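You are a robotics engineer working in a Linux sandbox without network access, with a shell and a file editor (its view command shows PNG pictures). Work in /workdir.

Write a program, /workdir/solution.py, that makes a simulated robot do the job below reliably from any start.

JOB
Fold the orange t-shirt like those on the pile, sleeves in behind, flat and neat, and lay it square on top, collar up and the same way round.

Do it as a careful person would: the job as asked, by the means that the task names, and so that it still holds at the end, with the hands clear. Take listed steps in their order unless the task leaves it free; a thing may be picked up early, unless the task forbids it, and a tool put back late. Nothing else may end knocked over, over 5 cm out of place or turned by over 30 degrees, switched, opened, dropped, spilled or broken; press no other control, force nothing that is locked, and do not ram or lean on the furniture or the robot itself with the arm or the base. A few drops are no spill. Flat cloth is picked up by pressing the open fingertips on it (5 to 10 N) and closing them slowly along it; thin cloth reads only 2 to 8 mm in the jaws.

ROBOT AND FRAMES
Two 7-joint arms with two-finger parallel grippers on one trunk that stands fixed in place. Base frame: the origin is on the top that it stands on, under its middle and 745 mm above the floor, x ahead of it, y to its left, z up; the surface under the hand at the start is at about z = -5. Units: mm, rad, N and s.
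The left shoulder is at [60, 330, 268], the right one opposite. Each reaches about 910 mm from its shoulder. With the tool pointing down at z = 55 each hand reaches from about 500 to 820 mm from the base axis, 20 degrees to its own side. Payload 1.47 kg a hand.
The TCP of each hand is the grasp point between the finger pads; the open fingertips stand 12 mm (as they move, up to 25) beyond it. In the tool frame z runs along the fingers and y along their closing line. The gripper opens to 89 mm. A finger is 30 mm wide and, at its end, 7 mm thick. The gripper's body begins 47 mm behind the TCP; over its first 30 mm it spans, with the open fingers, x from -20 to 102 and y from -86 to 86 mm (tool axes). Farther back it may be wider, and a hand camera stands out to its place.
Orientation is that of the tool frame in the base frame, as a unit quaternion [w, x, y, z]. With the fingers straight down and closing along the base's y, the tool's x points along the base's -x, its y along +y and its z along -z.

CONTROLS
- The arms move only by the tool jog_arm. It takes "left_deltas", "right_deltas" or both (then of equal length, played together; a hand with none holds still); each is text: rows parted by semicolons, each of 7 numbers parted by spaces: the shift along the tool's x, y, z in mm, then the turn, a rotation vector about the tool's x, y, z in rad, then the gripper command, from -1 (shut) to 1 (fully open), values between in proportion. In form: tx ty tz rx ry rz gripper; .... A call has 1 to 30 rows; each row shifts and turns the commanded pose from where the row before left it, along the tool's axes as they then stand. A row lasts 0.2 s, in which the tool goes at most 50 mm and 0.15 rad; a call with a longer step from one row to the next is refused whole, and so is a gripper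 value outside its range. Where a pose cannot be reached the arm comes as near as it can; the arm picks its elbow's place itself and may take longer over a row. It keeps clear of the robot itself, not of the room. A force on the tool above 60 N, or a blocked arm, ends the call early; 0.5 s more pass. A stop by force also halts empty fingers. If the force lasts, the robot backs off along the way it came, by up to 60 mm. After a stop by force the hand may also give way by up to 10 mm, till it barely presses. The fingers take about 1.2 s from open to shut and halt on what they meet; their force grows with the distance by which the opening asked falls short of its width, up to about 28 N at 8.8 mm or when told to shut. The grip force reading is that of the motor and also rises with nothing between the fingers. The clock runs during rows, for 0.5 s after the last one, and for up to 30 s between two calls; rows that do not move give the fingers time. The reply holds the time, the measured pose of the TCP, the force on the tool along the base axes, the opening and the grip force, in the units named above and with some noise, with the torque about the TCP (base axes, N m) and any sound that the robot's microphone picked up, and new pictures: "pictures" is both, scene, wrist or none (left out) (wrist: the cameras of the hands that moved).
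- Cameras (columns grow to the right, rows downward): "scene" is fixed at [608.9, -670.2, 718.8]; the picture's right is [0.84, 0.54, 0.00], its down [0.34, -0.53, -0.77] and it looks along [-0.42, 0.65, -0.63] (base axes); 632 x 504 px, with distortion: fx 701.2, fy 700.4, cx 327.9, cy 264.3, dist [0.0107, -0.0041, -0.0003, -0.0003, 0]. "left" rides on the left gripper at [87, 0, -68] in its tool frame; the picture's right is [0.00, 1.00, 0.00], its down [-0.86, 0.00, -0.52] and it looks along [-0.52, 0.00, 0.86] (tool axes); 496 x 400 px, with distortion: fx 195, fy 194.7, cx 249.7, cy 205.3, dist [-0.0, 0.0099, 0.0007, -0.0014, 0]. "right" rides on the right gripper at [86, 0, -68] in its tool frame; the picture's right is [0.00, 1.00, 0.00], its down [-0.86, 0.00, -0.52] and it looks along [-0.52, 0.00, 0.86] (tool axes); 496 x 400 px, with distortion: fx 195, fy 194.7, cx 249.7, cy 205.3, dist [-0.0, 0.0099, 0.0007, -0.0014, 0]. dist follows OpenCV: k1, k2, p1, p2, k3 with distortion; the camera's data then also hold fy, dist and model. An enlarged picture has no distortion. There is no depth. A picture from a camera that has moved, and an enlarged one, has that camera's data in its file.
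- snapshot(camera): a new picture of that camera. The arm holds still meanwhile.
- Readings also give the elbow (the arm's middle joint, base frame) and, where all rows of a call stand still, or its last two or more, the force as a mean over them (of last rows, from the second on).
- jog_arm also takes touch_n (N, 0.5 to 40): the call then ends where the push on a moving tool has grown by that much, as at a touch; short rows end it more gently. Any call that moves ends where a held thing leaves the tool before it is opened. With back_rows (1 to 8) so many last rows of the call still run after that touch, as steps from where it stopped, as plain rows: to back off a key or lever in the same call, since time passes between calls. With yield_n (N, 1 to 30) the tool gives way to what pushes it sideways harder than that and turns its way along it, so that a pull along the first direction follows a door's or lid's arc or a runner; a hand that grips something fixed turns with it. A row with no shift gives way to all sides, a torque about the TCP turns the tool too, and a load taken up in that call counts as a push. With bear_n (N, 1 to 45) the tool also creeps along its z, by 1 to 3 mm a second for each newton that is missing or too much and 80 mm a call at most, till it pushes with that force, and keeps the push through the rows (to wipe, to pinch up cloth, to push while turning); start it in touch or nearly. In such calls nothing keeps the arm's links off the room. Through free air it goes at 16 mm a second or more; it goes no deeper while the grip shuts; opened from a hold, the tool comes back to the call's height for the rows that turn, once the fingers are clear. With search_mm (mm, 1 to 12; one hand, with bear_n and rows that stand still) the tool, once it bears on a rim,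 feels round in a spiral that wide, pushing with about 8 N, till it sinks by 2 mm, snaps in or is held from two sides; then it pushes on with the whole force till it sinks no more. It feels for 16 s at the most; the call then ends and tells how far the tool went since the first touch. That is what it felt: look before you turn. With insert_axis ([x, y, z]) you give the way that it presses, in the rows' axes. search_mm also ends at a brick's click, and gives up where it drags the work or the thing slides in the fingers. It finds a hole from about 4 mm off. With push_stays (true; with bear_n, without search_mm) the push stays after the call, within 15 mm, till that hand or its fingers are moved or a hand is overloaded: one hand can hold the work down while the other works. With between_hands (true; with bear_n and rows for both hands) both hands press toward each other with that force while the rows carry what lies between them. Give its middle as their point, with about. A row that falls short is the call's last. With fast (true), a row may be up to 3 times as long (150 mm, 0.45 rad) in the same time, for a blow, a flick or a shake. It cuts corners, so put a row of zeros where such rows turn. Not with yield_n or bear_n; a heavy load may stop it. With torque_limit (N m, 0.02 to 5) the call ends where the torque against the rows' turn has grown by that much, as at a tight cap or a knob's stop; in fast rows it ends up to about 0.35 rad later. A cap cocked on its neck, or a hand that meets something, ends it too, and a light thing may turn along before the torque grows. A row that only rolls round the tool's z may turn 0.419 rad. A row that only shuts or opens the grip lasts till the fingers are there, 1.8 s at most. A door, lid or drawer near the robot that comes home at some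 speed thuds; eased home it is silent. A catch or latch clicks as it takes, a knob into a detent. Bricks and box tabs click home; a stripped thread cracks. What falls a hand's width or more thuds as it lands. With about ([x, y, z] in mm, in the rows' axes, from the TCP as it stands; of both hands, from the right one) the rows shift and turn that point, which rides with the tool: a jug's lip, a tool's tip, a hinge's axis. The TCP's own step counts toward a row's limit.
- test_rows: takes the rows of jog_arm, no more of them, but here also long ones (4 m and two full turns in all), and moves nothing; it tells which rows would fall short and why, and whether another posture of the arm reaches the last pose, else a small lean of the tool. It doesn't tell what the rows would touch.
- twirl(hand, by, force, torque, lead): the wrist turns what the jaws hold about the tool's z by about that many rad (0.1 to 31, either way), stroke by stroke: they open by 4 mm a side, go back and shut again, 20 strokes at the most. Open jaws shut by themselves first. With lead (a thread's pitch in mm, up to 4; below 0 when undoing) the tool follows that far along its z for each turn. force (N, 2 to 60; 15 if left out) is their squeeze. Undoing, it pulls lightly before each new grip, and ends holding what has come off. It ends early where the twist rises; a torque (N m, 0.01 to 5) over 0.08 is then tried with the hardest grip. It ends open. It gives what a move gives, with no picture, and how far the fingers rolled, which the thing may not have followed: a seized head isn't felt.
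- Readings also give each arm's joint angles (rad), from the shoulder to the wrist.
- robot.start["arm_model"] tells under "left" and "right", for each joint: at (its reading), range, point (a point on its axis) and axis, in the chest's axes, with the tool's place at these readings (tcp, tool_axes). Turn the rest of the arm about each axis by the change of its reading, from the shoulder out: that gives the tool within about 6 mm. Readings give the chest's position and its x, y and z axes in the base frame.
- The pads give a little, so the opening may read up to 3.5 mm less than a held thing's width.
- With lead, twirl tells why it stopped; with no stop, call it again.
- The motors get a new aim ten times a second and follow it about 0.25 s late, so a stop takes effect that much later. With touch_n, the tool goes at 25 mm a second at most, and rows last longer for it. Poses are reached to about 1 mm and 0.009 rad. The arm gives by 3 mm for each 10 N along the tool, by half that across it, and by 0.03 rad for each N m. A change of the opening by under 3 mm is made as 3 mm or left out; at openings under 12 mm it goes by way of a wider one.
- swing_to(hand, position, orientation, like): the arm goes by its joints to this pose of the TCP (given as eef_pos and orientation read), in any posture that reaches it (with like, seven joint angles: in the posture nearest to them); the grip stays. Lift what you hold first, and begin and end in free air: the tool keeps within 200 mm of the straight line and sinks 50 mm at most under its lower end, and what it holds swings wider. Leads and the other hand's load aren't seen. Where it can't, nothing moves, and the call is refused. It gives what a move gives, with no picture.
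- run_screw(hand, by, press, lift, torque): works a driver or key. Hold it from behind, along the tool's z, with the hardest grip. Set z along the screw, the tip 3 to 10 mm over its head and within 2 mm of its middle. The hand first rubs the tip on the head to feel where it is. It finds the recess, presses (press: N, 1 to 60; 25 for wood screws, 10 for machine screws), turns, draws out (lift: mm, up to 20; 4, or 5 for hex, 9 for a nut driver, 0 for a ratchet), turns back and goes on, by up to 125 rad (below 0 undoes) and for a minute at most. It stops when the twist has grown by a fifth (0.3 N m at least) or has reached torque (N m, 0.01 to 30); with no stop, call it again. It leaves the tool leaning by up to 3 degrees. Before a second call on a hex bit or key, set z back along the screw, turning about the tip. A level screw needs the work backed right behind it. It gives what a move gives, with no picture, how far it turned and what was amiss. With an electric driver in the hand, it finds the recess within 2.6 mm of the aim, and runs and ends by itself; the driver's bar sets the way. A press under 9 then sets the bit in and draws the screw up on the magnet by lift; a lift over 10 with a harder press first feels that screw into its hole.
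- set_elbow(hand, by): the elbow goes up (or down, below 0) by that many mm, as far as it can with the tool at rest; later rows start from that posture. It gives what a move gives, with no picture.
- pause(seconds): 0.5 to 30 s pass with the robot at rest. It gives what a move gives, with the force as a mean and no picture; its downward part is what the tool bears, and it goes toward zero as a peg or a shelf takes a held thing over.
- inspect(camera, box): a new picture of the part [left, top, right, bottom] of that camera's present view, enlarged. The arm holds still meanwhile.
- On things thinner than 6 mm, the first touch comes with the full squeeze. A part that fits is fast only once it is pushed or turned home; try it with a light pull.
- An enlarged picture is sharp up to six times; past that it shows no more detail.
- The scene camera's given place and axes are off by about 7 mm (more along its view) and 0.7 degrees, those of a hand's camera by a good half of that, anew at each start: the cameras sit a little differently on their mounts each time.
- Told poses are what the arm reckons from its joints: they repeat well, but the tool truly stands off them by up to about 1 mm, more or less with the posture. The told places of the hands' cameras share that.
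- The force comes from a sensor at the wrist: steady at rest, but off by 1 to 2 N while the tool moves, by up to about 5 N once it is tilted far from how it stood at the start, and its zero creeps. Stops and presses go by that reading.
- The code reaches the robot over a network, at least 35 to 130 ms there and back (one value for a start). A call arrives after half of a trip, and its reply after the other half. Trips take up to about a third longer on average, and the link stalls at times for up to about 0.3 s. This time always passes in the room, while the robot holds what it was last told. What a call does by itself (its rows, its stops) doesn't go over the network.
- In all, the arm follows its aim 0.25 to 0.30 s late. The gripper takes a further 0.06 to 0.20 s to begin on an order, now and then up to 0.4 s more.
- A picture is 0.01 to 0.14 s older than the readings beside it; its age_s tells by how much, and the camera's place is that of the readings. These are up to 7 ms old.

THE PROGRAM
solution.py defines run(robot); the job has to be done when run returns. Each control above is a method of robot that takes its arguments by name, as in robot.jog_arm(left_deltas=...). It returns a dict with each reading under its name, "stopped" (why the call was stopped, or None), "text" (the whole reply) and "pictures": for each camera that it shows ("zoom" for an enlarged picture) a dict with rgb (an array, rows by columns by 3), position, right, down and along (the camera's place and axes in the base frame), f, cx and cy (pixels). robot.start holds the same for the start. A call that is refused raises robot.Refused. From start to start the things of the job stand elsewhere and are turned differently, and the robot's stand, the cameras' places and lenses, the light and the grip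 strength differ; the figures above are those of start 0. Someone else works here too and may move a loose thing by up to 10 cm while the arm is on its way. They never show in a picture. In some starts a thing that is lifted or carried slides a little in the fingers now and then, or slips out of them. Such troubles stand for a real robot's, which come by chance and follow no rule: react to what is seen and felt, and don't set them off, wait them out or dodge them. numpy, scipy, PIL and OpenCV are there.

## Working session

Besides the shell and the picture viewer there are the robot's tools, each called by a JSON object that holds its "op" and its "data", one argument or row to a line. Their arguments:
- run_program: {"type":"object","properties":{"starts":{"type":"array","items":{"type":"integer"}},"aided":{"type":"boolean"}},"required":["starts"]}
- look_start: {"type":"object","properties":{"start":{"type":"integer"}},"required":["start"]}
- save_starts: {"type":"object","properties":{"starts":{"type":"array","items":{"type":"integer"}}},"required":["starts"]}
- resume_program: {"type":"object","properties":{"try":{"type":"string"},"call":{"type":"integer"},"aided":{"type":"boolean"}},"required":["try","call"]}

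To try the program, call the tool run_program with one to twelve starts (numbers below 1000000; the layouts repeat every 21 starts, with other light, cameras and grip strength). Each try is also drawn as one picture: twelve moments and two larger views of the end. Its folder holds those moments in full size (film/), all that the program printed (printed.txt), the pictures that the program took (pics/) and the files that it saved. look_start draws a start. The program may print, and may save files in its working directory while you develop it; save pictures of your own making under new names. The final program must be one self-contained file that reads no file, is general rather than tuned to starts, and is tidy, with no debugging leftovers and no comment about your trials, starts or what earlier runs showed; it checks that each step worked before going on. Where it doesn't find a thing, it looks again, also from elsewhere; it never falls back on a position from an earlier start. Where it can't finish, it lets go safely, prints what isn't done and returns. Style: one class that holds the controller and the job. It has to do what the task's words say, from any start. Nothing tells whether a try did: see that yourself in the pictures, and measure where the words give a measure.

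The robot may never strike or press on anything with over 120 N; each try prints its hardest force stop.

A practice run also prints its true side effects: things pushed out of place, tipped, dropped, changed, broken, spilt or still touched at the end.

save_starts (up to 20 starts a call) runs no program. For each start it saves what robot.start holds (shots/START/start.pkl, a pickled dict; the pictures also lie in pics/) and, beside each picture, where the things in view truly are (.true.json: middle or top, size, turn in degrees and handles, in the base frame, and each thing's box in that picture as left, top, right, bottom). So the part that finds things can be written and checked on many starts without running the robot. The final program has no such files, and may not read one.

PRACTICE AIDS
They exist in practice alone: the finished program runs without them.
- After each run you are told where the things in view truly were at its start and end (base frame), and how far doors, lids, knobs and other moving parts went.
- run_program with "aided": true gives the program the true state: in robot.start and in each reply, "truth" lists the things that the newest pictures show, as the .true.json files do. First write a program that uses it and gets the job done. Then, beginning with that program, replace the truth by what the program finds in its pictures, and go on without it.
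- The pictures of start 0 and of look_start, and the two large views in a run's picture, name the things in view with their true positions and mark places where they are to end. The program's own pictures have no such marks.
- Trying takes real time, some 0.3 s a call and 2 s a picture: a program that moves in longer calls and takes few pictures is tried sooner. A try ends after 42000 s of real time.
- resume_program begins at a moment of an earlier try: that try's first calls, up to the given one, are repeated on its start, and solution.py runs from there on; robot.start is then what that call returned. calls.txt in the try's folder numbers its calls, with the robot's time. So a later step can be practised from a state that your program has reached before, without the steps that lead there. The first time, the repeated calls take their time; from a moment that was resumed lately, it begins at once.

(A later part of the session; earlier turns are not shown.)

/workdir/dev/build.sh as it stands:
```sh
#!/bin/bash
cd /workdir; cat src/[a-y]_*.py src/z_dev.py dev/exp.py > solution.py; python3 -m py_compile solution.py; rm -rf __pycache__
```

```bash
cd /workdir && ls dev && cat dev/dr.sh && cat dev/mock.py 2>/dev/null | head -200
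```

```text
__pycache__
balls.py
base.py
build.sh
coll.py
core.py
dr.sh
dry.py
ed.py
exp.py
exp024.py
exp040.py
exp052.py
exp054.py
exp055.py
fin.py
fitballs.py
lib.py
m.png
m2.png
mock.py
mont.py
nullfit.py
own.py
pics.py
pk.py
plan.py
pv.py
res.py
rows.py
show.py
slv.py
surv.py
two.py
view.py
why.py
cd /workdir; dev/build.sh; python3 dev/dry.py $@ 2>&1 | grep -v "^Done" | uniq | cut -c1-220 | tail -60; cd /tmp/mock; for i in ${@:-$(seq 0 19)}; do grep -H "WHY.*=" start$i/log.txt | sed 's/.log.txt.*WHY//' | head -4; done
"""dry run: kinematic stand-in that returns canned pictures"""
import sys,os,pickle,json,copy,runpy,numpy as np
from scipy.spatial.transform import Rotation as Rot
sys.path.insert(0,'/workdir/dev')
import base
class Mock:
    class Refused(Exception): pass
    def __init__(s,n):
        s.start=pickle.load(open(f'/workdir/shots/{n%21}/start.pkl','rb'))
        s.start['truth']=json.load(open(f'/workdir/shots/{n%21}/pics/000_scene.true.json'))['things']
        s.st=copy.deepcopy(s.start)
        base.truth(s.st)['own_corners']=[[470,100,0],[400,140,0],[400,-100,290],[400,-200,0]] if n<21 else [[470,100,0],[400,140,0],[420,160,0],[400,-200,0]]
        s.k={h:base.Kin(s.start['arm_model'][h],np.array(s.start['chest position'])) for h in base.HANDS};s.q={h:np.array(s.start[h+'_joint angles']) for h in base.HANDS};s.n=0;s.path=[]
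    def check(s,poses):
        for h,(p,R) in poses.items():
            s.q[h],e=s.k[h].ik(p,R,s.q[h],1.0);s.st[h+'_joint angles']=list(s.q[h])
            if e>0.01 and s.warn!=(s.n,h): s.warn=(s.n,h);print('call',s.n,h,'unreachable',p.round(),s.q[h].round(2))
        s.path.append([s.n,*s.q['left'],*s.q['right'],s.st['left_opening'],s.st['right_opening']])
    warn=None
    def R(s,h): q=s.st[h+'_orientation'];return Rot.from_quat([*q[1:],q[0]]).as_matrix()
    def set(s,h,p,R):
        q=Rot.from_matrix(R).as_quat();s.st[h+'_orientation']=[q[3],*q[:3]];s.st[h+'_eef_pos']=list(map(float,p))
        pic=s.st['pictures'][h];pic['position']=p+R@[87,0,-68];pic['right']=R[:,1];pic['down']=R@[-.857,0,-.515];pic['along']=R@[-.515,0,.857]
    def out(s): return copy.deepcopy(s.st)
    def fake(s,own,neck): t=base.truth(s.st);t['own_corners']=own;t['neck']=neck
    def jog_arm(s,**k):
        s.n+=1;tr={}
        for h in('left','right'):
            if h+'_deltas' in k:
                p,R=np.array(s.st[h+'_eef_pos']),s.R(h);rows=k[h+'_deltas'].split(';');assert len(rows)<=30
                for r in rows:
                    v=np.array(r.split(),float);m=3 if k.get('fast') else 1
                    assert np.linalg.norm(v[:3])<=50*m and abs(v[6])<=1,v
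                    assert np.linalg.norm(v[3:6])<=.15*m or (np.abs(v[[0,1,2,3,4]]).max()==0 and abs(v[5])<.419),v
                    p=p+R@v[:3];R=R@Rot.from_rotvec(v[3:6]).as_matrix();tr.setdefault(h,[]).append((p,R))
                s.set(h,p,R);s.st[h+'_opening']=max(4.5,(v[6]+1)*44.5)
        for i in range(len(rows)): s.check({h:t[i] for h,t in tr.items()})
        s.st['t']=round(s.st['t']+.5+.2*len(rows),1);return s.out()
    def swing_to(s,hand,position,orientation,like=None):
        s.n+=1
        for q in np.linspace(s.q[hand],like,20): s.q[hand]=q;s.check({})
        s.check({hand:(np.array(position),Rot.from_quat([*orientation[1:],orientation[0]]).as_matrix())});s.st['t']=round(s.st['t']+2,1)
        s.set(hand,np.array(position),Rot.from_quat([*orientation[1:],orientation[0]]).as_matrix());return s.out()
    def snapshot(s,camera): return s.out()
    def pause(s,seconds): return s.out()
    def inspect(s,camera,box): o=s.out();o['pictures']['zoom']=o['pictures'][camera];return o
if __name__=='__main__':
    for n in sys.argv[1:]:
        os.makedirs(f'/tmp/mock/start{n}',exist_ok=True);os.chdir(f'/tmp/mock/start{n}')
        m=Mock(int(n));runpy.run_path('/workdir/solution.py')['run'](m);print(n,'ok',m.st['t'])
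```

```bash
cd /workdir && for d in runs/045_start*; do echo "== $d"; grep -E "TROUBLE|LIES|SITE|FAILED" $d/log.txt | cut -c1-130; done; cat dev/exp052.py
```

```text
== runs/045_start147
#18 [311s t=None] SITE folding_site cost=123 [ 450.99 -287.72    1.9 ] 258s
#21 [376s t=None] SITE staging_site cost=9 [379.3  147.97   4.74] 39s
#21 [378s t=None] SITE trail_out cost=4 [ 90. -90.   0.] 1s
#43 [1046s t=None] SITE folding_site cost=124 [ 519.44 -192.72    2.24] 54s
#56 [1277s t=None] LIES 0 True miss=6 sur=10 up=False [ 516.22 -194.77    2.19]
#70 [1502s t=None] LIES 1 True miss=16 sur=7 up=False [ 513.69 -199.25    2.19]
#81 [1640s t=None] LIES 2 True miss=10 sur=6 up=False [ 526.57 -191.51    2.26]
#93 [1859s t=None] LIES 3 True miss=16 sur=8 up=True [ 522.23 -193.22    2.25]
#103 [2193s t=None] LIES 3 True miss=10 sur=7 up=True [ 327.37 -475.95    3.58]
== runs/045_start148
#17 [267s t=None] SITE folding_site cost=180 [ 354.92 -387.41    1.71] 216s
#20 [353s t=None] SITE staging_site cost=51 [337.71 -21.75   4.28] 59s
#20 [375s t=None] SITE trail_out cost=21 [150.96   6.46   5.59] 23s
#21 [392s t=102.8] TROUBLE free_hem: there is no free way for the arms
#25 [410s t=None] SITE staging_site cost=49 [256.53  54.7    4.51] 15s
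#25 [420s t=None] SITE trail_out cost=21 [  78.83 -115.29    0.31] 10s
#74 [475s t=177.6] TROUBLE free_hem: there is no free way for the arms
#78 [497s t=None] SITE staging_site cost=50 [284.17  25.73   4.34] 15s
#78 [507s t=None] SITE trail_out cost=11 [110.28 -21.41   5.7 ] 10s
#85 [717s t=226.5] TROUBLE free_hem: a move fell short
#91 [821s t=None] SITE staging_site cost=52 [263.41  38.94   4.51] 15s
#91 [827s t=None] SITE trail_out cost=17 [ 63.73 -96.     6.03] 6s
#136 [1909s t=377.3] TROUBLE free_hem: stopped in row 3 (right hand): the held thing left the tool; the commanded pose is now the 
#143 [1978s t=None] SITE staging_site cost=49 [299.58  54.51   4.45] 16s
#143 [1986s t=None] SITE trail_out cost=13 [  59.74 -148.73    6.31] 8s
#181 [2782s t=526.9] TROUBLE free_hem: stopped in row 4 (right hand): the held thing left the tool; the commanded pose is now the 
#188 [2824s t=None] SITE staging_site cost=54 [284.94   2.54   4.4 ] 14s
#188 [2833s t=None] SITE trail_out cost=25 [115.36   1.73   5.56] 9s
#209 [3179s t=None] TROUBLE free_hem: the arms have no room for the next step
#213 [3196s t=None] SITE staging_site cost=48 [289.99  36.54   4.45] 14s
#213 [3203s t=None] SITE trail_out cost=9 [ 73.16 -75.01   5.95] 6s
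#255 [3844s t=None] TROUBLE free_hem: the arms have no room for the next step
#259 [3862s t=None] SITE staging_site cost=53 [280.01  44.81   4.42] 15s
#259 [3872s t=None] SITE trail_out cost=15 [145.83  11.8    5.59] 10s
#294 [4327s t=None] TROUBLE fold_and_stack: the shirt does not come to lie flat on its face
== runs/045_start150
#19 [272s t=None] SITE folding_site cost=303 [ 205.79 -226.75    1.33] 219s
#22 [361s t=None] SITE staging_site cost=95 [273.34 155.23   4.78] 63s
#22 [378s t=None] SITE trail_out cost=26 [ 276.92 -151.89    1.17] 18s
#42 [1225s t=None] SITE folding_site cost=274 [ 212.47 -212.34    1.47] 45s
#54 [1505s t=None] LIES 0 False miss=44 sur=7 up=False [ 210.51 -217.94    1.49]
#54 [1522s t=None] SITE staging_site cost=106 [324.38 201.79   4.45] 17s
#67 [1843s t=None] LIES 0 False miss=13 sur=8 up=True [314.95 199.52   4.43]
#67 [1880s t=None] SITE folding_site cost=277 [ 222.04 -224.77    1.46] 38s
#81 [2445s t=None] LIES 0 True miss=30 sur=5 up=False [ 216.18 -234.88    1.49]
#91 [2612s t=None] LIES 1 True miss=15 sur=7 up=False [ 211.06 -233.83    1.46]
#102 [2707s t=None] LIES 2 True miss=9 sur=9 up=False [ 219.63 -235.16    1.53]
#115 [2842s t=None] LIES 3 True miss=16 sur=9 up=True [ 219.28 -237.45    1.53]
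#128 [3045s t=None] LIES 3 True miss=25 sur=9 up=True [241.11 272.38   0.73]
#136 [3203s t=None] LIES 3 True miss=24 sur=12 up=True [224.27 262.97   0.58]
== runs/045_start151
#18 [307s t=None] SITE folding_site cost=84 [487.01  88.93   4.17] 251s
#20 [339s t=None] SITE staging_site cost=3 [ 270.   -210.      0.98] 7s
#20 [344s t=None] SITE trail_out cost=2 [ 540.   -180.      2.55] 5s
#42 [1194s t=None] SITE folding_site cost=88 [496.02 109.23   4.2 ] 118s
#54 [1434s t=None] LIES 0 True miss=19 sur=11 up=False [497.66 108.08   4.25]
#65 [1569s t=None] LIES 1 True miss=12 sur=8 up=False [498.08 111.32   4.24]
#76 [1722s t=None] LIES 2 True miss=12 sur=5 up=False [502.01 110.02   4.23]
#88 [1926s t=None] LIES 3 True miss=16 sur=8 up=True [498.6  117.42   4.24]
#99 [2245s t=None] LIES 3 True miss=18 sur=14 up=True [ 355.16 -478.52    3.18]
#108 [2490s t=None] LIES 3 True miss=18 sur=19 up=True [ 356.81 -468.35    3.26]
#117 [2681s t=None] LIES 3 False miss=17 sur=28 up=True [ 350.98 -500.17    3.13]
#117 [2681s t=None] TROUBLE fold_and_stack: the folded shirt came undone
== runs/045_start152
#16 [144s t=None] SITE folding_site cost=199 [424.5  242.66   4.14] 100s
#18 [245s t=None] SITE staging_site cost=21 [372.25 -86.05   2.  ] 84s
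#18 [273s t=None] SITE trail_out cost=5 [551.65 102.81   3.57] 28s
#40 [1124s t=None] SITE folding_site cost=205 [429.23 259.28   4.17] 55s
#53 [1378s t=None] LIES 0 True miss=9 sur=4 up=False [429.12 252.85   4.19]
#63 [1515s t=None] LIES 1 True miss=10 sur=5 up=False [431.29 254.6    4.19]
#76 [1688s t=None] LIES 2 True miss=8 sur=7 up=False [425.45 256.51   4.23]
#88 [1969s t=None] LIES 3 True miss=19 sur=7 up=True [428.07 245.37   4.22]
#100 [2305s t=None] LIES 3 True miss=23 sur=8 up=True [392.91 440.14   5.78]
#108 [2525s t=None] LIES 3 True miss=17 sur=11 up=True [391.09 439.06   5.7 ]
== runs/045_start153
#18 [277s t=None] SITE folding_site cost=104 [ 618.21 -269.3     2.86] 222s
#20 [357s t=None] SITE staging_site cost=16 [ 272.15 -185.78    0.68] 55s
#20 [361s t=None] SITE trail_out cost=3 [ 540.   -240.      2.16] 4s
#41 [1176s t=None] SITE folding_site cost=97 [ 582.22 -221.44    2.94] 88s
#53 [1415s t=None] LIES 0 True miss=8 sur=6 up=False [ 586.28 -221.02    2.93]
#64 [1630s t=None] LIES 1 True miss=29 sur=7 up=False [ 588.11 -230.56    2.91]
#75 [1751s t=None] LIES 2 True miss=22 sur=7 up=False [ 587.87 -239.34    2.9 ]
#86 [2044s t=None] LIES 3 True miss=16 sur=14 up=True [ 593.78 -233.19    2.93]
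#96 [2327s t=None] LIES 3 False miss=16 sur=25 up=True [ 568.03 -515.88    3.58]
#96 [2327s t=None] TROUBLE fold_and_stack: the folded shirt came undone
== runs/045_start154
#19 [270s t=None] SITE folding_site cost=111 [371.95 188.19   4.49] 214s
#22 [354s t=None] SITE staging_site cost=13 [380.76 -64.76   2.04] 59s
#22 [361s t=None] SITE trail_out cost=5 [507.74  99.07   3.62] 7s
#44 [1166s t=None] SITE folding_site cost=115 [371.77 214.31   4.51] 90s
#57 [1418s t=None] LIES 0 True miss=9 sur=8 up=False [375.53 214.98   4.51]
#64 [1604s t=242.2] TROUBLE fold_and_stack: there is no free way for the arms
== runs/045_start156
#18 [323s t=None] SITE folding_site cost=65 [ 526.29 -141.75    2.36] 267s
#20 [358s t=None] SITE staging_site cost=6 [240.    60.     5.89] 9s
#20 [363s t=None] SITE trail_out cost=1 [ 300.   -180.      1.18] 5s
#42 [1222s t=None] SITE folding_site cost=58 [ 527.91 -144.8     2.36] 94s
#54 [1451s t=None] LIES 0 True miss=11 sur=13 up=False [ 525.41 -147.49    2.34]
#67 [1675s t=None] LIES 1 True miss=17 sur=10 up=False [ 524.01 -149.79    2.31]
#78 [1813s t=None] LIES 2 True miss=9 sur=6 up=False [ 523.11 -152.63    2.35]
#90 [2027s t=None] LIES 3 True miss=15 sur=18 up=True [ 523.87 -158.16    2.34]
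#100 [2339s t=None] LIES 3 True miss=11 sur=18 up=True [ 368.48 -497.12    2.97]
#108 [2582s t=None] LIES 3 True miss=9 sur=9 up=True [ 368.7  -492.41    2.91]
== runs/045_start157
#20 [265s t=None] SITE folding_site cost=253 [ 407.2  -439.27    1.64] 211s
#23 [342s t=None] SITE staging_site cost=54 [321.42 123.68   4.76] 51s
#23 [367s t=None] SITE trail_out cost=10 [ 92.46 -90.49   0.25] 25s
#44 [1112s t=None] SITE folding_site cost=326 [148.68   8.03   5.91] 70s
#44 [1152s t=None] SITE staging_site cost=67 [392.7   52.39   4.4 ] 40s
#58 [1460s t=None] LIES 0 True miss=9 sur=10 up=False [142.21  18.66   5.93]
#68 [1589s t=None] LIES 1 True miss=13 sur=10 up=False [144.94  23.82   5.87]
#79 [1712s t=None] LIES 2 True miss=8 sur=12 up=False [143.75  24.76   5.9 ]
#90 [2002s t=None] LIES 3 True miss=12 sur=11 up=True [143.92  27.76   5.92]
#101 [2326s t=None] LIES 3 True miss=23 sur=25 up=True [241.92 216.08   7.25]
#110 [2579s t=None] LIES 3 True miss=17 sur=25 up=True [238.94 221.28   7.17]
#118 [2789s t=None] LIES 3 False miss=24 sur=27 up=True [239.07 224.38   7.26]
#118 [2789s t=None] TROUBLE fold_and_stack: the folded shirt came undone
== runs/045_start159
#17 [214s t=None] SITE folding_site cost=242 [ 330.   -390.      1.77] 161s
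#20 [306s t=None] SITE staging_site cost=73 [ 173.62 -194.79    0.24] 67s
#20 [323s t=None] SITE trail_out cost=17 [ 309.6  -476.47    1.22] 18s
#40 [1040s t=None] SITE folding_site cost=256 [ 340.09 -379.43    1.77] 38s
#52 [1279s t=None] LIES 0 True miss=17 sur=10 up=False [ 337.41 -375.45    1.74]
#58 [1356s t=235.9] TROUBLE fold_once: stopped in row 4 (right hand): the held thing left the tool; the commanded pose is now the 
#67 [1418s t=None] LIES 1 False miss=31 sur=74 up=False [ 264.71 -393.91    1.73]
#67 [1419s t=None] LIES 0 True miss=13 sur=4 up=False [ 330.94 -382.72    1.72]
#77 [1547s t=None] LIES 1 True miss=22 sur=10 up=False [ 339.41 -390.44    1.72]
#88 [1778s t=None] LIES 2 True miss=25 sur=1 up=False [ 348.48 -390.09    1.79]
#93 [1804s t=311.6] TROUBLE fold_once: stopped in row 4 (right hand): the force on the tool passed its limit at 61 N (the readings
#104 [1858s t=None] LIES 3 False miss=18 sur=104 up=False [ 319.43 -278.32    1.79]
#104 [1858s t=None] LIES 2 True miss=23 sur=-1 up=False [ 353.56 -388.84    1.81]
#115 [2206s t=None] LIES 3 True miss=26 sur=2 up=True [ 357.58 -393.69    1.83]
#121 [2216s t=364.8] TROUBLE lay_on_pile: there is no free way for the arms
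#136 [2242s t=None] LIES 3 True miss=25 sur=3 up=True [ 358.76 -393.86    1.83]
#137 [2246s t=397.8] TROUBLE lay_on_pile: there is no free way for the arms
#152 [2274s t=None] LIES 3 True miss=24 sur=3 up=True [ 358.51 -393.39    1.83]
#153 [2278s t=433.9] TROUBLE lay_on_pile: there is no free way for the arms
#168 [2307s t=None] LIES 3 True miss=25 sur=3 up=True [ 358.56 -393.49    1.83]
#169 [2311s t=469.9] TROUBLE lay_on_pile: there is no free way for the arms
#184 [2341s t=None] LIES 3 True miss=25 sur=3 up=True [ 359.16 -393.26    1.84]
#184 [2341s t=None] TROUBLE fold_and_stack: the folded shirt does not come to lie square on the pile
== runs/045_start161
#16 [166s t=None] SITE folding_site cost=279 [199.05 235.42   4.88] 115s
#18 [277s t=None] SITE staging_site cost=60 [291.85 -63.37   1.9 ] 94s
#18 [313s t=None] SITE trail_out cost=23 [536.54 192.21   3.38] 36s
#35 [1027s t=141.4] TROUBLE free_hem: a move fell short
#42 [1223s t=None] SITE staging_site cost=63 [297.56 -39.6    1.87] 23s
#42 [1233s t=None] SITE trail_out cost=20 [547.68 200.3    3.42] 9s
#74 [2125s t=None] SITE folding_site cost=241 [163.71 237.76   4.92] 25s
#86 [2381s t=None] LIES 0 True miss=17 sur=7 up=False [165.95 240.3    4.91]
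#96 [2554s t=None] LIES 1 True miss=22 sur=10 up=False [156.61 246.     4.88]
#108 [2664s t=None] LIES 2 True miss=13 sur=12 up=False [149.71 243.86   4.92]
#122 [2810s t=None] LIES 3 True miss=19 sur=2 up=True [143.16 248.74   4.87]
#134 [2952s t=446.1] TROUBLE lay_on_pile: a move fell short
#154 [3333s t=None] LIES 3 False miss=84 sur=27 up=True [ 93.59 204.42   5.93]
#154 [3333s t=None] TROUBLE fold_and_stack: the folded shirt came undone
== runs/045_start165
#17 [295s t=None] SITE folding_site cost=202 [493.7  -83.05   2.11] 241s
#19 [370s t=None] SITE staging_site cost=12 [273.74 266.6    5.8 ] 55s
#19 [375s t=None] SITE trail_out cost=5 [ 480.   -210.      1.37] 5s
#42 [1106s t=None] SITE folding_site cost=187 [500.64 -86.42   2.13] 71s
#55 [1336s t=None] LIES 0 True miss=17 sur=10 up=False [501.05 -88.04   2.18]
#66 [1467s t=None] LIES 1 True miss=15 sur=7 up=False [498.65 -91.31   2.17]
#77 [1606s t=None] LIES 2 True miss=15 sur=9 up=False [489.15 -99.72   2.18]
#89 [1886s t=None] LIES 3 True miss=22 sur=9 up=True [489.18 -99.34   2.22]
#104 [2167s t=None] LIES 3 True miss=21 sur=9 up=True [274.99 -99.43   3.04]
RESUME = {156: "045_start156/09", 157: "045_start157/09", 153: "045_start153/09", 151: "045_start151/09", 147: "045_start147/09"}
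ROUNDS = 1
RUN = int(os.getcwd().split("/")[-1][:3]) if "runs" in os.getcwd() else int(os.environ.get("RUN", 0))
P = dict(tilt=.42, widest=56, shift=10, h=125, drag=0, low=12, k=190, over=4)
PLAN = {49: dict(h=90, climb=1), 50: dict(h=65, climb=1), 51: dict(h=125, climb=.6), 52: dict(h=45, climb=1.3)}
P.update(PLAN.get(RUN, {}))
def scoop(side, half):
    track = []; tilt = P["tilt"]; widest = P["widest"]; deep = (widest - 20) * np.cos(tilt) - 11
    for share in np.linspace(0, 1, 9):
        o = widest + (20 - widest) * share
        short = 55 - np.sqrt(55 ** 2 - (o / 2 - 8.6) ** 2)
        inward = -10 + (10 + deep) * share + o / 2 * np.cos(tilt) + short * np.sin(tilt)
        height = max((o / 2 + 6) * np.sin(tilt), 9 - o / 2 * np.sin(tilt)) - short * np.cos(tilt)
        track.append(way((P["shift"], side * (half - inward)), height, 0, (0, -tilt * side), o))
    return np.array([raised(track[0], HOVER)] + track + [opened(track[-1], 0)])
def hoist(side, half):
    g = scoop(side, half)[-1]
    return np.array([g + way((0, side * (9 - r * r / P["k"])), r + 1.5, 0) for r in (P["low"], .4 * P["h"], .72 * P["h"], P["h"])])
class Exp(Dev):
    def vary(s, n): pass
    def tow_routes(s, packet, half, side, turn):
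        for cost, frames, climbed in super().tow_routes(packet, half, side, turn):
            frames = frames.copy(); frames[:, :2] -= np.linspace(0, 1, len(frames))[:, None] * P["drag"] * toward(s.pile[2] + side * QUARTER)
            yield cost, frames, climbed
    def tows(self, hems, outline, variety):
        middle, half = fit_box(outline, np.pi)
        points, step_up = to_frame(middle, outline), way((0, 0), self.pile_height + 2, 0)
        waist, costs, jobs = points[np.abs(points[:, 0] - P["shift"]) < 15, 1], [], []
        for hem, side in itertools.product(hems, (1, -1)):
            packet = np.r_[to_base(hem, middle[:2]), hem[2] + middle[2]]
            grip, lift = scoop(side, (side * waist).max()), hoist(side, (side * waist).max())
            rise, least = np.vstack([grip, lift[:-1]]), wrap(self.pile[2] - packet[2])
            routes = sorted([*self.tow_routes(packet, half, side, least),
                             *self.tow_routes(packet, half, side, least - np.copysign(2 * np.pi, least))],
                            key=lambda route: route[0])
            for rank in range(variety):
                cost, frames, climbed = routes[rank + 200 * rank ** 3 // variety ** 3]
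                costs.append(cost)
                at = lambda d: np.r_[to_base(self.pile, (0, d * side)), frames[-1, 2]]
                jobs.append(np.vstack([placed(packet, rise) + self.on_pile(packet[:2]) * step_up,
                                       [placed(frame, lift[-1]) for frame in frames] + np.outer(climbed, step_up) * P.get("climb", .6),
                                       placed(at(7 - P["drag"]), lift[-2::-1]) + step_up,
                                       placed(at(P["over"]), rise[-3::-1]) + step_up]))
        plans = self.assign([job[:, None] for job in jobs], 0)
        totals = np.add(costs, [plan[0] for plan in plans])
        return [(totals[best], *plans[best][1:])
                for best in totals.reshape(len(hems), -1).argmin(1) + 2 * variety * np.arange(len(hems))]
    def resumed(s, n):
        s.see_pile(); s.lay_on_pile()
        s.see_shirt(to_base(s.pile, box(s.pile_half + 10)), s.pile_height + 8)
```

```bash
cd /workdir && cat dev/own.py dev/pk.py; ls runs/045_start156 runs/045_start147; python3 dev/own.py '045_start1*/0[5678]*' | head -70
```

```text
import sys;sys.path.insert(0,'/workdir/dev')
from show import *
last=None
for f in files(sys.argv[1]):
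    d,s=load(f);t=[t for t in d['truth'] if t['name'].startswith('orange')]
    if not t or s.frame is None: continue
    t=t[0];fr=s.frame
    if 'stack' in f or 'resumed' in f: fr=np.r_[to_base(s.pile,(97,0)),s.pile[2]+np.pi]
    print(f[14:-4].ljust(28),' '.join(f'({a:4.0f},{b:4.0f})' for a,b in to_frame(fr,np.array(t['own_corners']+[t['neck']])[:,:2])),f"top {t['top_z']-s.table_z:.0f}")
"""views in the shirt's frame: globs, cols, size, centre along, half"""
import sys;sys.path.insert(0,'/workdir/dev')
from show import *
F=files(sys.argv[1]);ims=[]
for f in F:
    d,s=load(f);pl=d['places'];im,px,d,s=top(f,int(sys.argv[3]),float(sys.argv[4]),s.frame[2]+np.pi,(pl.min(0)+pl.max(0))/2);ims.append(im)
mont(ims,'/workdir/dev/m.png',int(sys.argv[2]),labels=[f.split('/')[-2][:4]+label(f) for f in F])
runs/045_start147:
01_see_pile.pkl
02_spread.pkl
03_trail_out.pkl
04_free_hem.pkl
05_turn_over.pkl
06_fold.pkl
07_fold.pkl
08_fold.pkl
09_see_pile.pkl
10_stack.pkl
calls.txt
film
film.png
log.txt
pics
printed.txt
solution.py

runs/045_start156:
01_see_pile.pkl
02_spread.pkl
03_trail_out.pkl
04_free_hem.pkl
05_turn_over.pkl
06_fold.pkl
07_fold.pkl
08_fold.pkl
09_see_pile.pkl
10_stack.pkl
11_stack.pkl
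calls.txt
film
film.png
log.txt
pics
printed.txt
solution.py
045_start147/05_turn_over    (   3,-149) (   7, 159) ( 351, 178) ( 355,-185) ( 430, -15) top 27
045_start147/06_fold         (   8,-146) (   4,  11) ( 333, -37) ( 362,-164) ( 427,   6) top 33
045_start147/07_fold         (  12, -12) (   5,   9) ( 337, -31) ( 367,  14) ( 428,  20) top 32
045_start147/08_fold         (  31,   0) (  28,  22) (  78, -44) (  38,   4) (  -9,  12) top 39
045_start148/07_free_hem     ( 133,-180) ( 170,-156) ( 126, 168) (  61, 108) ( 287, 207) top 39
045_start148/08_free_hem     ( 186,-188) ( 168,-169) ( 152,  82) (  67,  78) ( 284, 186) top 54
045_start150/05_turn_over    (   1,-157) (   0, 152) ( 311, 149) ( 336,-201) ( 421,   9) top 36
045_start150/06_turn_over    (   2, 155) (   6,-155) ( 315,-189) ( 347, 207) ( 426, -21) top 31
045_start150/07_turn_over    (  -6,-154) (  -8, 145) ( 289, 171) ( 338,-204) ( 415,  25) top 29
045_start150/08_fold         (   1,-157) (  12,  53) ( 274,  64) ( 346,-213) ( 425,  13) top 34
045_start151/05_turn_over    (  13,-158) (   0, 141) ( 324, 259) ( 357,-156) ( 430,  20) top 30
045_start151/06_fold         (   4,-162) (   6,  10) ( 329, -72) ( 349,-170) ( 426,  -3) top 34
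045_start151/07_fold         (   9,  -7) (   7,  20) ( 332, -70) ( 354,  32) ( 428,   2) top 38
045_start151/08_fold         (  30, -26) (  24,  14) (  64, -62) (  80, -97) ( -23,   1) top 40
045_start152/05_turn_over    (  16,-150) (   7, 152) ( 367, 179) ( 369,-142) ( 427,  10) top 29
045_start152/06_fold         (   3,-151) (   6,  16) ( 357, -18) ( 361,-149) ( 421,  -1) top 43
045_start152/07_fold         (   7, -12) (   9,  21) ( 361,  -0) ( 366, -13) ( 424,  13) top 33
045_start152/08_fold         (  26, -13) (  27,  20) ( 130, -10) (  80, -40) (   5,  -6) top 46
045_start153/05_turn_over    (   0,-157) (   0, 152) ( 357, 143) ( 334,-232) ( 426,  -3) top 34
045_start153/06_fold         (   2,-151) (  10,  17) ( 360, -12) ( 334,-226) ( 425,   8) top 30
045_start153/07_fold         (  13,  -5) (  15,  27) ( 360, -19) ( 337,  56) ( 426,   1) top 35
045_start153/08_fold         (  37, -10) (  32,  22) (  40, -19) ( 105, -84) ( -19,  -5) top 44
045_start154/05_turn_over    (   8,-149) (   5, 151) ( 365, 175) ( 354,-161) ( 429,   2) top 30
045_start156/05_turn_over    (   1,-150) (   5, 156) ( 370, 144) ( 327,-216) ( 428,  -8) top 24
045_start156/06_fold         (   9,-155) (   6,   7) ( 363, -29) ( 331,-215) ( 429,  -4) top 39
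045_start156/07_fold         (  15,  -7) (   9,  30) ( 365,  -5) ( 334,  63) ( 430,  20) top 36
045_start156/08_fold         (  34, -14) (  25,  30) (  54, -24) (  85,-108) ( -18,   7) top 47
045_start157/05_turn_over    (   8,-147) (  -4, 149) ( 325, 257) ( 328,-203) ( 419,  16) top 27
045_start157/06_fold         (  12,-145) (  11,  24) ( 327, -79) ( 329,-216) ( 430,  -7) top 27
045_start157/07_fold         (  10,  -9) (   9,  26) ( 330, -42) ( 343,  26) ( 428,  27) top 36
045_start157/08_fold         (  33, -10) (  33,  23) (  72, -50) (  44, -66) ( -15,  22) top 45
045_start159/05_turn_over    (  10,-156) (  10, 153) ( 356, 215) ( 330,-241) ( 409, -14) top 57
045_start159/06_fold         (   0,-147) (   5, 165) ( 348, 227) ( 330,-233) ( 402,  -3) top 56
045_start159/07_fold         (   0,-147) (   5, 165) ( 348, 227) ( 330,-233) ( 402,  -3) top 56
045_start159/08_fold         (  -1,-149) (   8,  25) ( 342, -63) ( 325,-243) ( 400,  -9) top 55
045_start161/05_trail_out    ( 286,-135) ( 109,-217) ( 230,-223) ( 216, 107) ( 243, -81) top 50
045_start161/06_free_hem     ( 191, -72) ( 284,-165) (  -5, -75) ( 326, 159) ( 117, 122) top 42
045_start161/07_free_hem     (  49, 224) (  -8, -89) ( 306,-208) ( 294, 179) ( 183,  19) top 44
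045_start161/08_turn_over    (   9,-151) (  14, 152) ( 339, 244) ( 337,-140) ( 428,  -2) top 28
045_start165/05_turn_over    (   3,-153) (   4, 148) ( 324, 240) ( 351,-208) ( 429,  16) top 30
045_start165/06_fold         (  -4,-155) (  17,  16) ( 333, -56) ( 341,-222) ( 429,  -5) top 23
045_start165/07_fold         (   1,  -2) (  17,  32) ( 334, -45) ( 336,  72) ( 430,   5) top 33
045_start165/08_fold         (  17, -10) (  33,  29) (  73, -57) ( 116, -62) (  -8, -18) top 42
```

```bash
cd /workdir && cat dev/dry.py dev/plan.py dev/why.py dev/lib.py dev/ed.py
```

```text
"""dry run of the job's motions with ideal cloth"""
import sys,os;os.environ['OMP_NUM_THREADS']=os.environ['OPENBLAS_NUM_THREADS']='1';sys.path.insert(0,'/workdir/dev')
from lib import *
import mock,traceback
exec(open('/workdir/solution.py').read())
ROOMS=pickle.load(open('/workdir/runs/rooms.pkl','rb'))
exec(open('/workdir/dev/why.py').read())
class Dry(Exp):
    def reach_for(s,plan):
        if plan[0]>25: s.robot.log('WHY '+sys._getframe(2).f_code.co_name+' '+why(s,plan[2]))
        s.drawn.append((s.shirt,plan[2]))
        return super().reach_for(plan)
    def approach(s,tracks):
        try: super().approach(tracks)
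        except RuntimeError as e:
            L=e.__traceback__.tb_next.tb_frame.f_locals;P=L['postures'];n=L['count']
            print(s.i,'NOWAY final',*[f.round() for f in L['final']]);d=dijkstra(L['costs'],indices=0)[:-1].reshape(n,n);print(' reach',np.isfinite(d).any(1)*1,np.isfinite(d).any(0)*1)
            for h in HANDS:
                print(' ',h,P[h][0],P[h][1],s.body(h,P[h],40)[1].round())
                r=s.swing_rooms(h,P).min(0);print('   from',r[0,:,0].round(),'to goal',r[:,1].max(-1).round())
            raise SystemError
    def survey(s):
        super().survey()
        return [(h,r['pictures'][NAMES[h]]) for r in survey(s.i) for h in HANDS]
    def read_room(s,shots):
        for k in('edges','walls','pile','pile_half'): setattr(s,k,ROOMS[s.i][k])
        for k in('mount','white'): setattr(s,k,np.array([ROOMS[s.i][k][h] for h in NAMES]))
        s.fake=ROOMS[s.i]['heap'];s.up=False
    def move(s,tracks,**k):
        if 'touch_n' in k:
            (h,t),=tracks.items();t[0][2]=0 if t[0][2]<0 else 40;super().move(tracks);raise RuntimeError('touch')
        super().move(tracks,**k)
    def look(s,places,height=4):
        fr=sys._getframe(2);who=fr.f_code.co_name;L=fr.f_locals;P=np.r_[BLUE[s.i][:2],np.radians(BLUE[s.i][3]+90)]
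        if who=='trail_out': s.fake=to_base(s.lastsite,[(0,0),(60,-30),(300,-40),(470,0),(300,50),(60,90),(60,30)])
        elif who=='free_hem': s.fake=to_base(L['site'],[(0,159),(0,-159),(240,-160),(290,-230),(290,230),(240,160)]);s.up=True
        elif who=='turn_over': s.fake=to_base(L['site'],SHIRT[::-1]);s.up=s.up!=L['flip']
        elif who=='fold': s.fake=places;s.up=L['folds']==2
        elif who=='stack' and sys._getframe(1).f_code.co_name=='see_shirt': s.fake=to_base(P,box((109,90)))
        def warmth(shots,centre,half,height):
            cells=centre+mesh(*[np.linspace(-half,half,500)]*2);w=np.zeros((500,500),np.float32)
            def fill(p,v): cv2.fillPoly(w,[((p-centre+half)*499/2/half).round().astype(np.int32)[:,::-1]],v)
            fill(to_base(P,[(107,87),(-107,87),(-107,-87),(107,-87),(107,-45),(95,0),(107,45)]),-.6);fill(s.fake,1)
            if s.up: fill(centroid(s.fake)+box((20,20)),0)
            return cells,w
        s.warmth=warmth;out=ShirtFolder.look(s,places,height);del s.warmth;return out
def one(n):
    os.makedirs(f'/tmp/mock/start{n}',exist_ok=True);os.chdir(f'/tmp/mock/start{n}')
    m=mock.Mock(n);m.nw=8;s=Dry(Tap(m));s.i=n%21;s.vary(n);s.drawn=[];t0=time.time()
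    try: s.do_job()
    except SystemError: pass
    P=np.array(m.path);B=[s.body(h,P[:,1+7*h:8+7*h],P[:,15+h]) for h in HANDS];r=np.array([B[0][1],B[1][1],room_between(B[0][0],B[1][0])])
    print(n,'t',m.st['t'],'calls',m.n,'cpu',round(time.time()-t0),'rooms',*[l.split('room=')[1].split()[0]+'/'+l.split('cost=')[1].split()[0] for l in open('log.txt') if 'HOLD' in l],'sites',*[l.split('cost=')[1].split()[0] for l in open('log.txt') if 'SITE' in l],'least',r.min(1).round(),P[r.argmin(1),0],flush=True)
    im=np.full((280,400,3),255,np.uint8)
    def px(p): p=np.asarray(p);return np.c_[(800-p[:,1])/4,(880-p[:,0])/4].astype(np.int32)
    P=mesh(880-4*np.arange(280.),800-4*np.arange(400.));im[s.clearance(P)<0]=190
    im[(s.walls[:,2]-P@s.walls[:,:2].T).min(-1)<0]=(90,140,90)
    def draw(p,c,closed=True): cv2.polylines(im,[px(p)],closed,c,1,cv2.LINE_AA)
    draw(to_base(s.pile,[(0,0),(110,0)]),(255,0,0))
    for k,(o,t) in enumerate(s.drawn):
        if k<3 or k in(len(s.drawn)-1,len(s.drawn)-4): draw(o,[(0,0,0),(200,200,0),(200,0,200),(0,120,255)][min(k,3)])
    for h,t in (t if s.drawn else {}).items():
        draw(t,(0,160,0),False)
        for w in t[14:26]: draw(w[:2]+80*unit(w[4:6])+np.outer((110,-110),toward(w[3])),(100,200,100))
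    return im
if __name__=='__main__':
    import multiprocessing as mp
    L=list(map(int,sys.argv[1:])) or range(20)
    mont(mp.Pool(2).map(one,L,1),'/workdir/dev/m.png',5,labels=list(map(str,L)))
import sys,os;os.environ['OMP_NUM_THREADS']=os.environ['OPENBLAS_NUM_THREADS']='1';sys.path.insert(0,'/workdir/dev')
from lib import *
SRC="".join(open(f).read() for f in sorted(glob.glob('/workdir/src/[a-y]_*.py')))
for ab in os.environ.get('SUB','').split('||'):
    if ab: a,b=ab.split('=>');assert a in SRC,a;SRC=SRC.replace(a,b)
exec(SRC)
exec(open('/workdir/dev/why.py').read())
ROOMS=pickle.load(open('/workdir/runs/rooms.pkl','rb'))
def room(i):
    s=ShirtFolder(R0(pickle.load(open(f'/workdir/shots/{i%21}/start.pkl','rb'))));s.random=np.random.default_rng(i);i%=21
    for k in('edges','walls','heap'): setattr(s,k,ROOMS[i][k])
    s.pile=np.r_[BLUE[i][:2],np.radians(BLUE[i][3]+90)];s.pile_half=np.array([110,90.]);return s
def canvas(s):
    im=np.full((280,400,3),255,np.uint8)
    def px(p): p=np.asarray(p);return np.c_[(800-p[:,1])/4,(880-p[:,0])/4].astype(np.int32)
    P=mesh(880-4*np.arange(280.),800-4*np.arange(400.));im[s.clearance(P)<0]=190
    im[(s.walls[:,2]-P@s.walls[:,:2].T).min(-1)<0]=(90,140,90)
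    def draw(p,c,closed=True): cv2.polylines(im,[px(p)],closed,c,1,cv2.LINE_AA)
    draw(to_base(s.pile,[(0,0),(110,0)]),(255,0,0))
    return im,draw
def one(i):
    s=room(i);t0=time.time()
    c,F=s.folding_site(lay_by_hem);t1=time.time();im,draw=canvas(s)
    P=[s.assign([lay_by_hem(F)])[0]]+[s.assign([placed(F,j)],l)[0] for j,l in (s.next_fold(k,s.shape(k)) for k in range(3))]+s.tows([F],s.shape(3),30)
    draw(to_base(F,SHIRT),(0,120,255));(h,t),=P[-1][2].items();draw(t,(0,160,0),False)
    for w in t[14:26]: draw(w[:2]+80*unit(w[4:6])+np.outer((110,-110),toward(w[3])),(100,200,100))
    print(i,F.round(1),f'cost {c:.0f} cpu {t1-t0:.0f} clear {s.clearance(to_base(F,along_outline(SHIRT,10))).min():.0f}',*[f'{p[1]:.0f}/{p[0]:.0f}' for p in P],*[f'\n     {k} '+why(s,p[2]) for k,p in enumerate(P) if p[1]<5],flush=True)
    return im
if __name__=='__main__':
  import multiprocessing as mp
  L=list(map(int,sys.argv[1:])) or range(20)
  mont(mp.Pool(2).map(one,L,1),'/workdir/dev/m.png',5,labels=list(map(str,L)))
import textwrap
_src=open('/workdir/src/c_arm.py').read()
_b=textwrap.dedent(_src[_src.index("    def body("):_src.index("    def sweep(")])
_b=_b[:_b.index("    return centres,")].replace("def body","def body_terms")+"    return centres,[g-RADII for g in gaps],200*(to_limits-.05)\n"
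exec(_b)
def why(s,tr):
    hands=np.array(list(tr));job=np.stack(list(tr.values()),1);got={}
    def body(h,j,o): got['t']=body_terms(s,h,j,o);got['q']=j;return got['t'][0],np.full(j.shape[:-1],999.)
    s.body=body;_,lean=s.sweep(hands,job);del s.body
    c,gaps,lim=got['t'];T=len(c);o=[]
    for n,g in zip(['table','own','other','foot','bracket','mast']+['wall']*len(s.walls)+['lim','lean'],gaps+[lim,lean[...,None]]):
        for i,h in enumerate(hands):
            t,b=np.unravel_index(g[:,i].argmin(),g[:,i].shape);o.append((g[:,i].min(),f"{'LR'[h]}:{n}{b}@{t}/{T}"))
    if len(hands)==2:
        g=norm(c[:,0,:,None]-c[:,1,None])-RADII[:,None]-RADII;k=np.unravel_index(g.argmin(),g.shape);o.append((g.min(),f"arms{k[1]}-{k[2]}@{k[0]}/{T}"))
        o.append((s.to_stands(np.linspace(job[:,0,:2],job[:,1,:2],7)).min()+25,'cloth'))
    return " ".join(f"{n}={v:.0f}" for v,n in sorted(o)[:4] if v<20)
import sys,glob,pickle,time,json;sys.path.insert(0,'/workdir/dev')
from mont import mont
import numpy as np,cv2
exec("".join(open(f).read() for f in sorted(glob.glob('/workdir/src/[a-y]_*.py'))))
np.set_printoptions(precision=2,suppress=True,linewidth=170)
def survey(i): return pickle.load(open(glob.glob(f'/workdir/runs/02[01]_start{i}/survey.pkl')[0],'rb'))
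class R0:
    class Refused(Exception): pass
    def __init__(s,st): s.start=st
BLUE={0:(241,-515,27,-67),1:(278,181,30,96),2:(429,-591,22,-36),3:(309,326,31,117),4:(256,-481,23,-92),5:(474,326,30,53),6:(487,-557,27,-73),7:(462,403,30,84),8:(317,396,26,100),9:(277,-471,30,-102),10:(300,305,24,130),11:(349,539,29,96),12:(238,121,28,92),13:(351,439,22,99),14:(394,403,24,75),15:(443,-270,31,-24),16:(62,-570,25,-103),17:(369,-346,23,-97),18:(178,-85,22,-98),19:(286,157,27,116)}
def sub(f,a,b):
    f='/workdir/'+f;s=open(f).read();assert a in s,a;open(f,'w').write(s.replace(a,b))
def span(f,a,b,new):
    f='/workdir/'+f;s=open(f).read();i=s.index(a);j=s.index(b,i+1) if b else len(s);open(f,'w').write(s[:i]+new+s[j:])
```

```bash
cd /workdir && python3 dev/pk.py '045_start147/0[5678]*,045_start156/0[5678]*,045_start157/0[5678]*,045_start152/0[5678]*' 4 380 290
```

```text
(no output)
```

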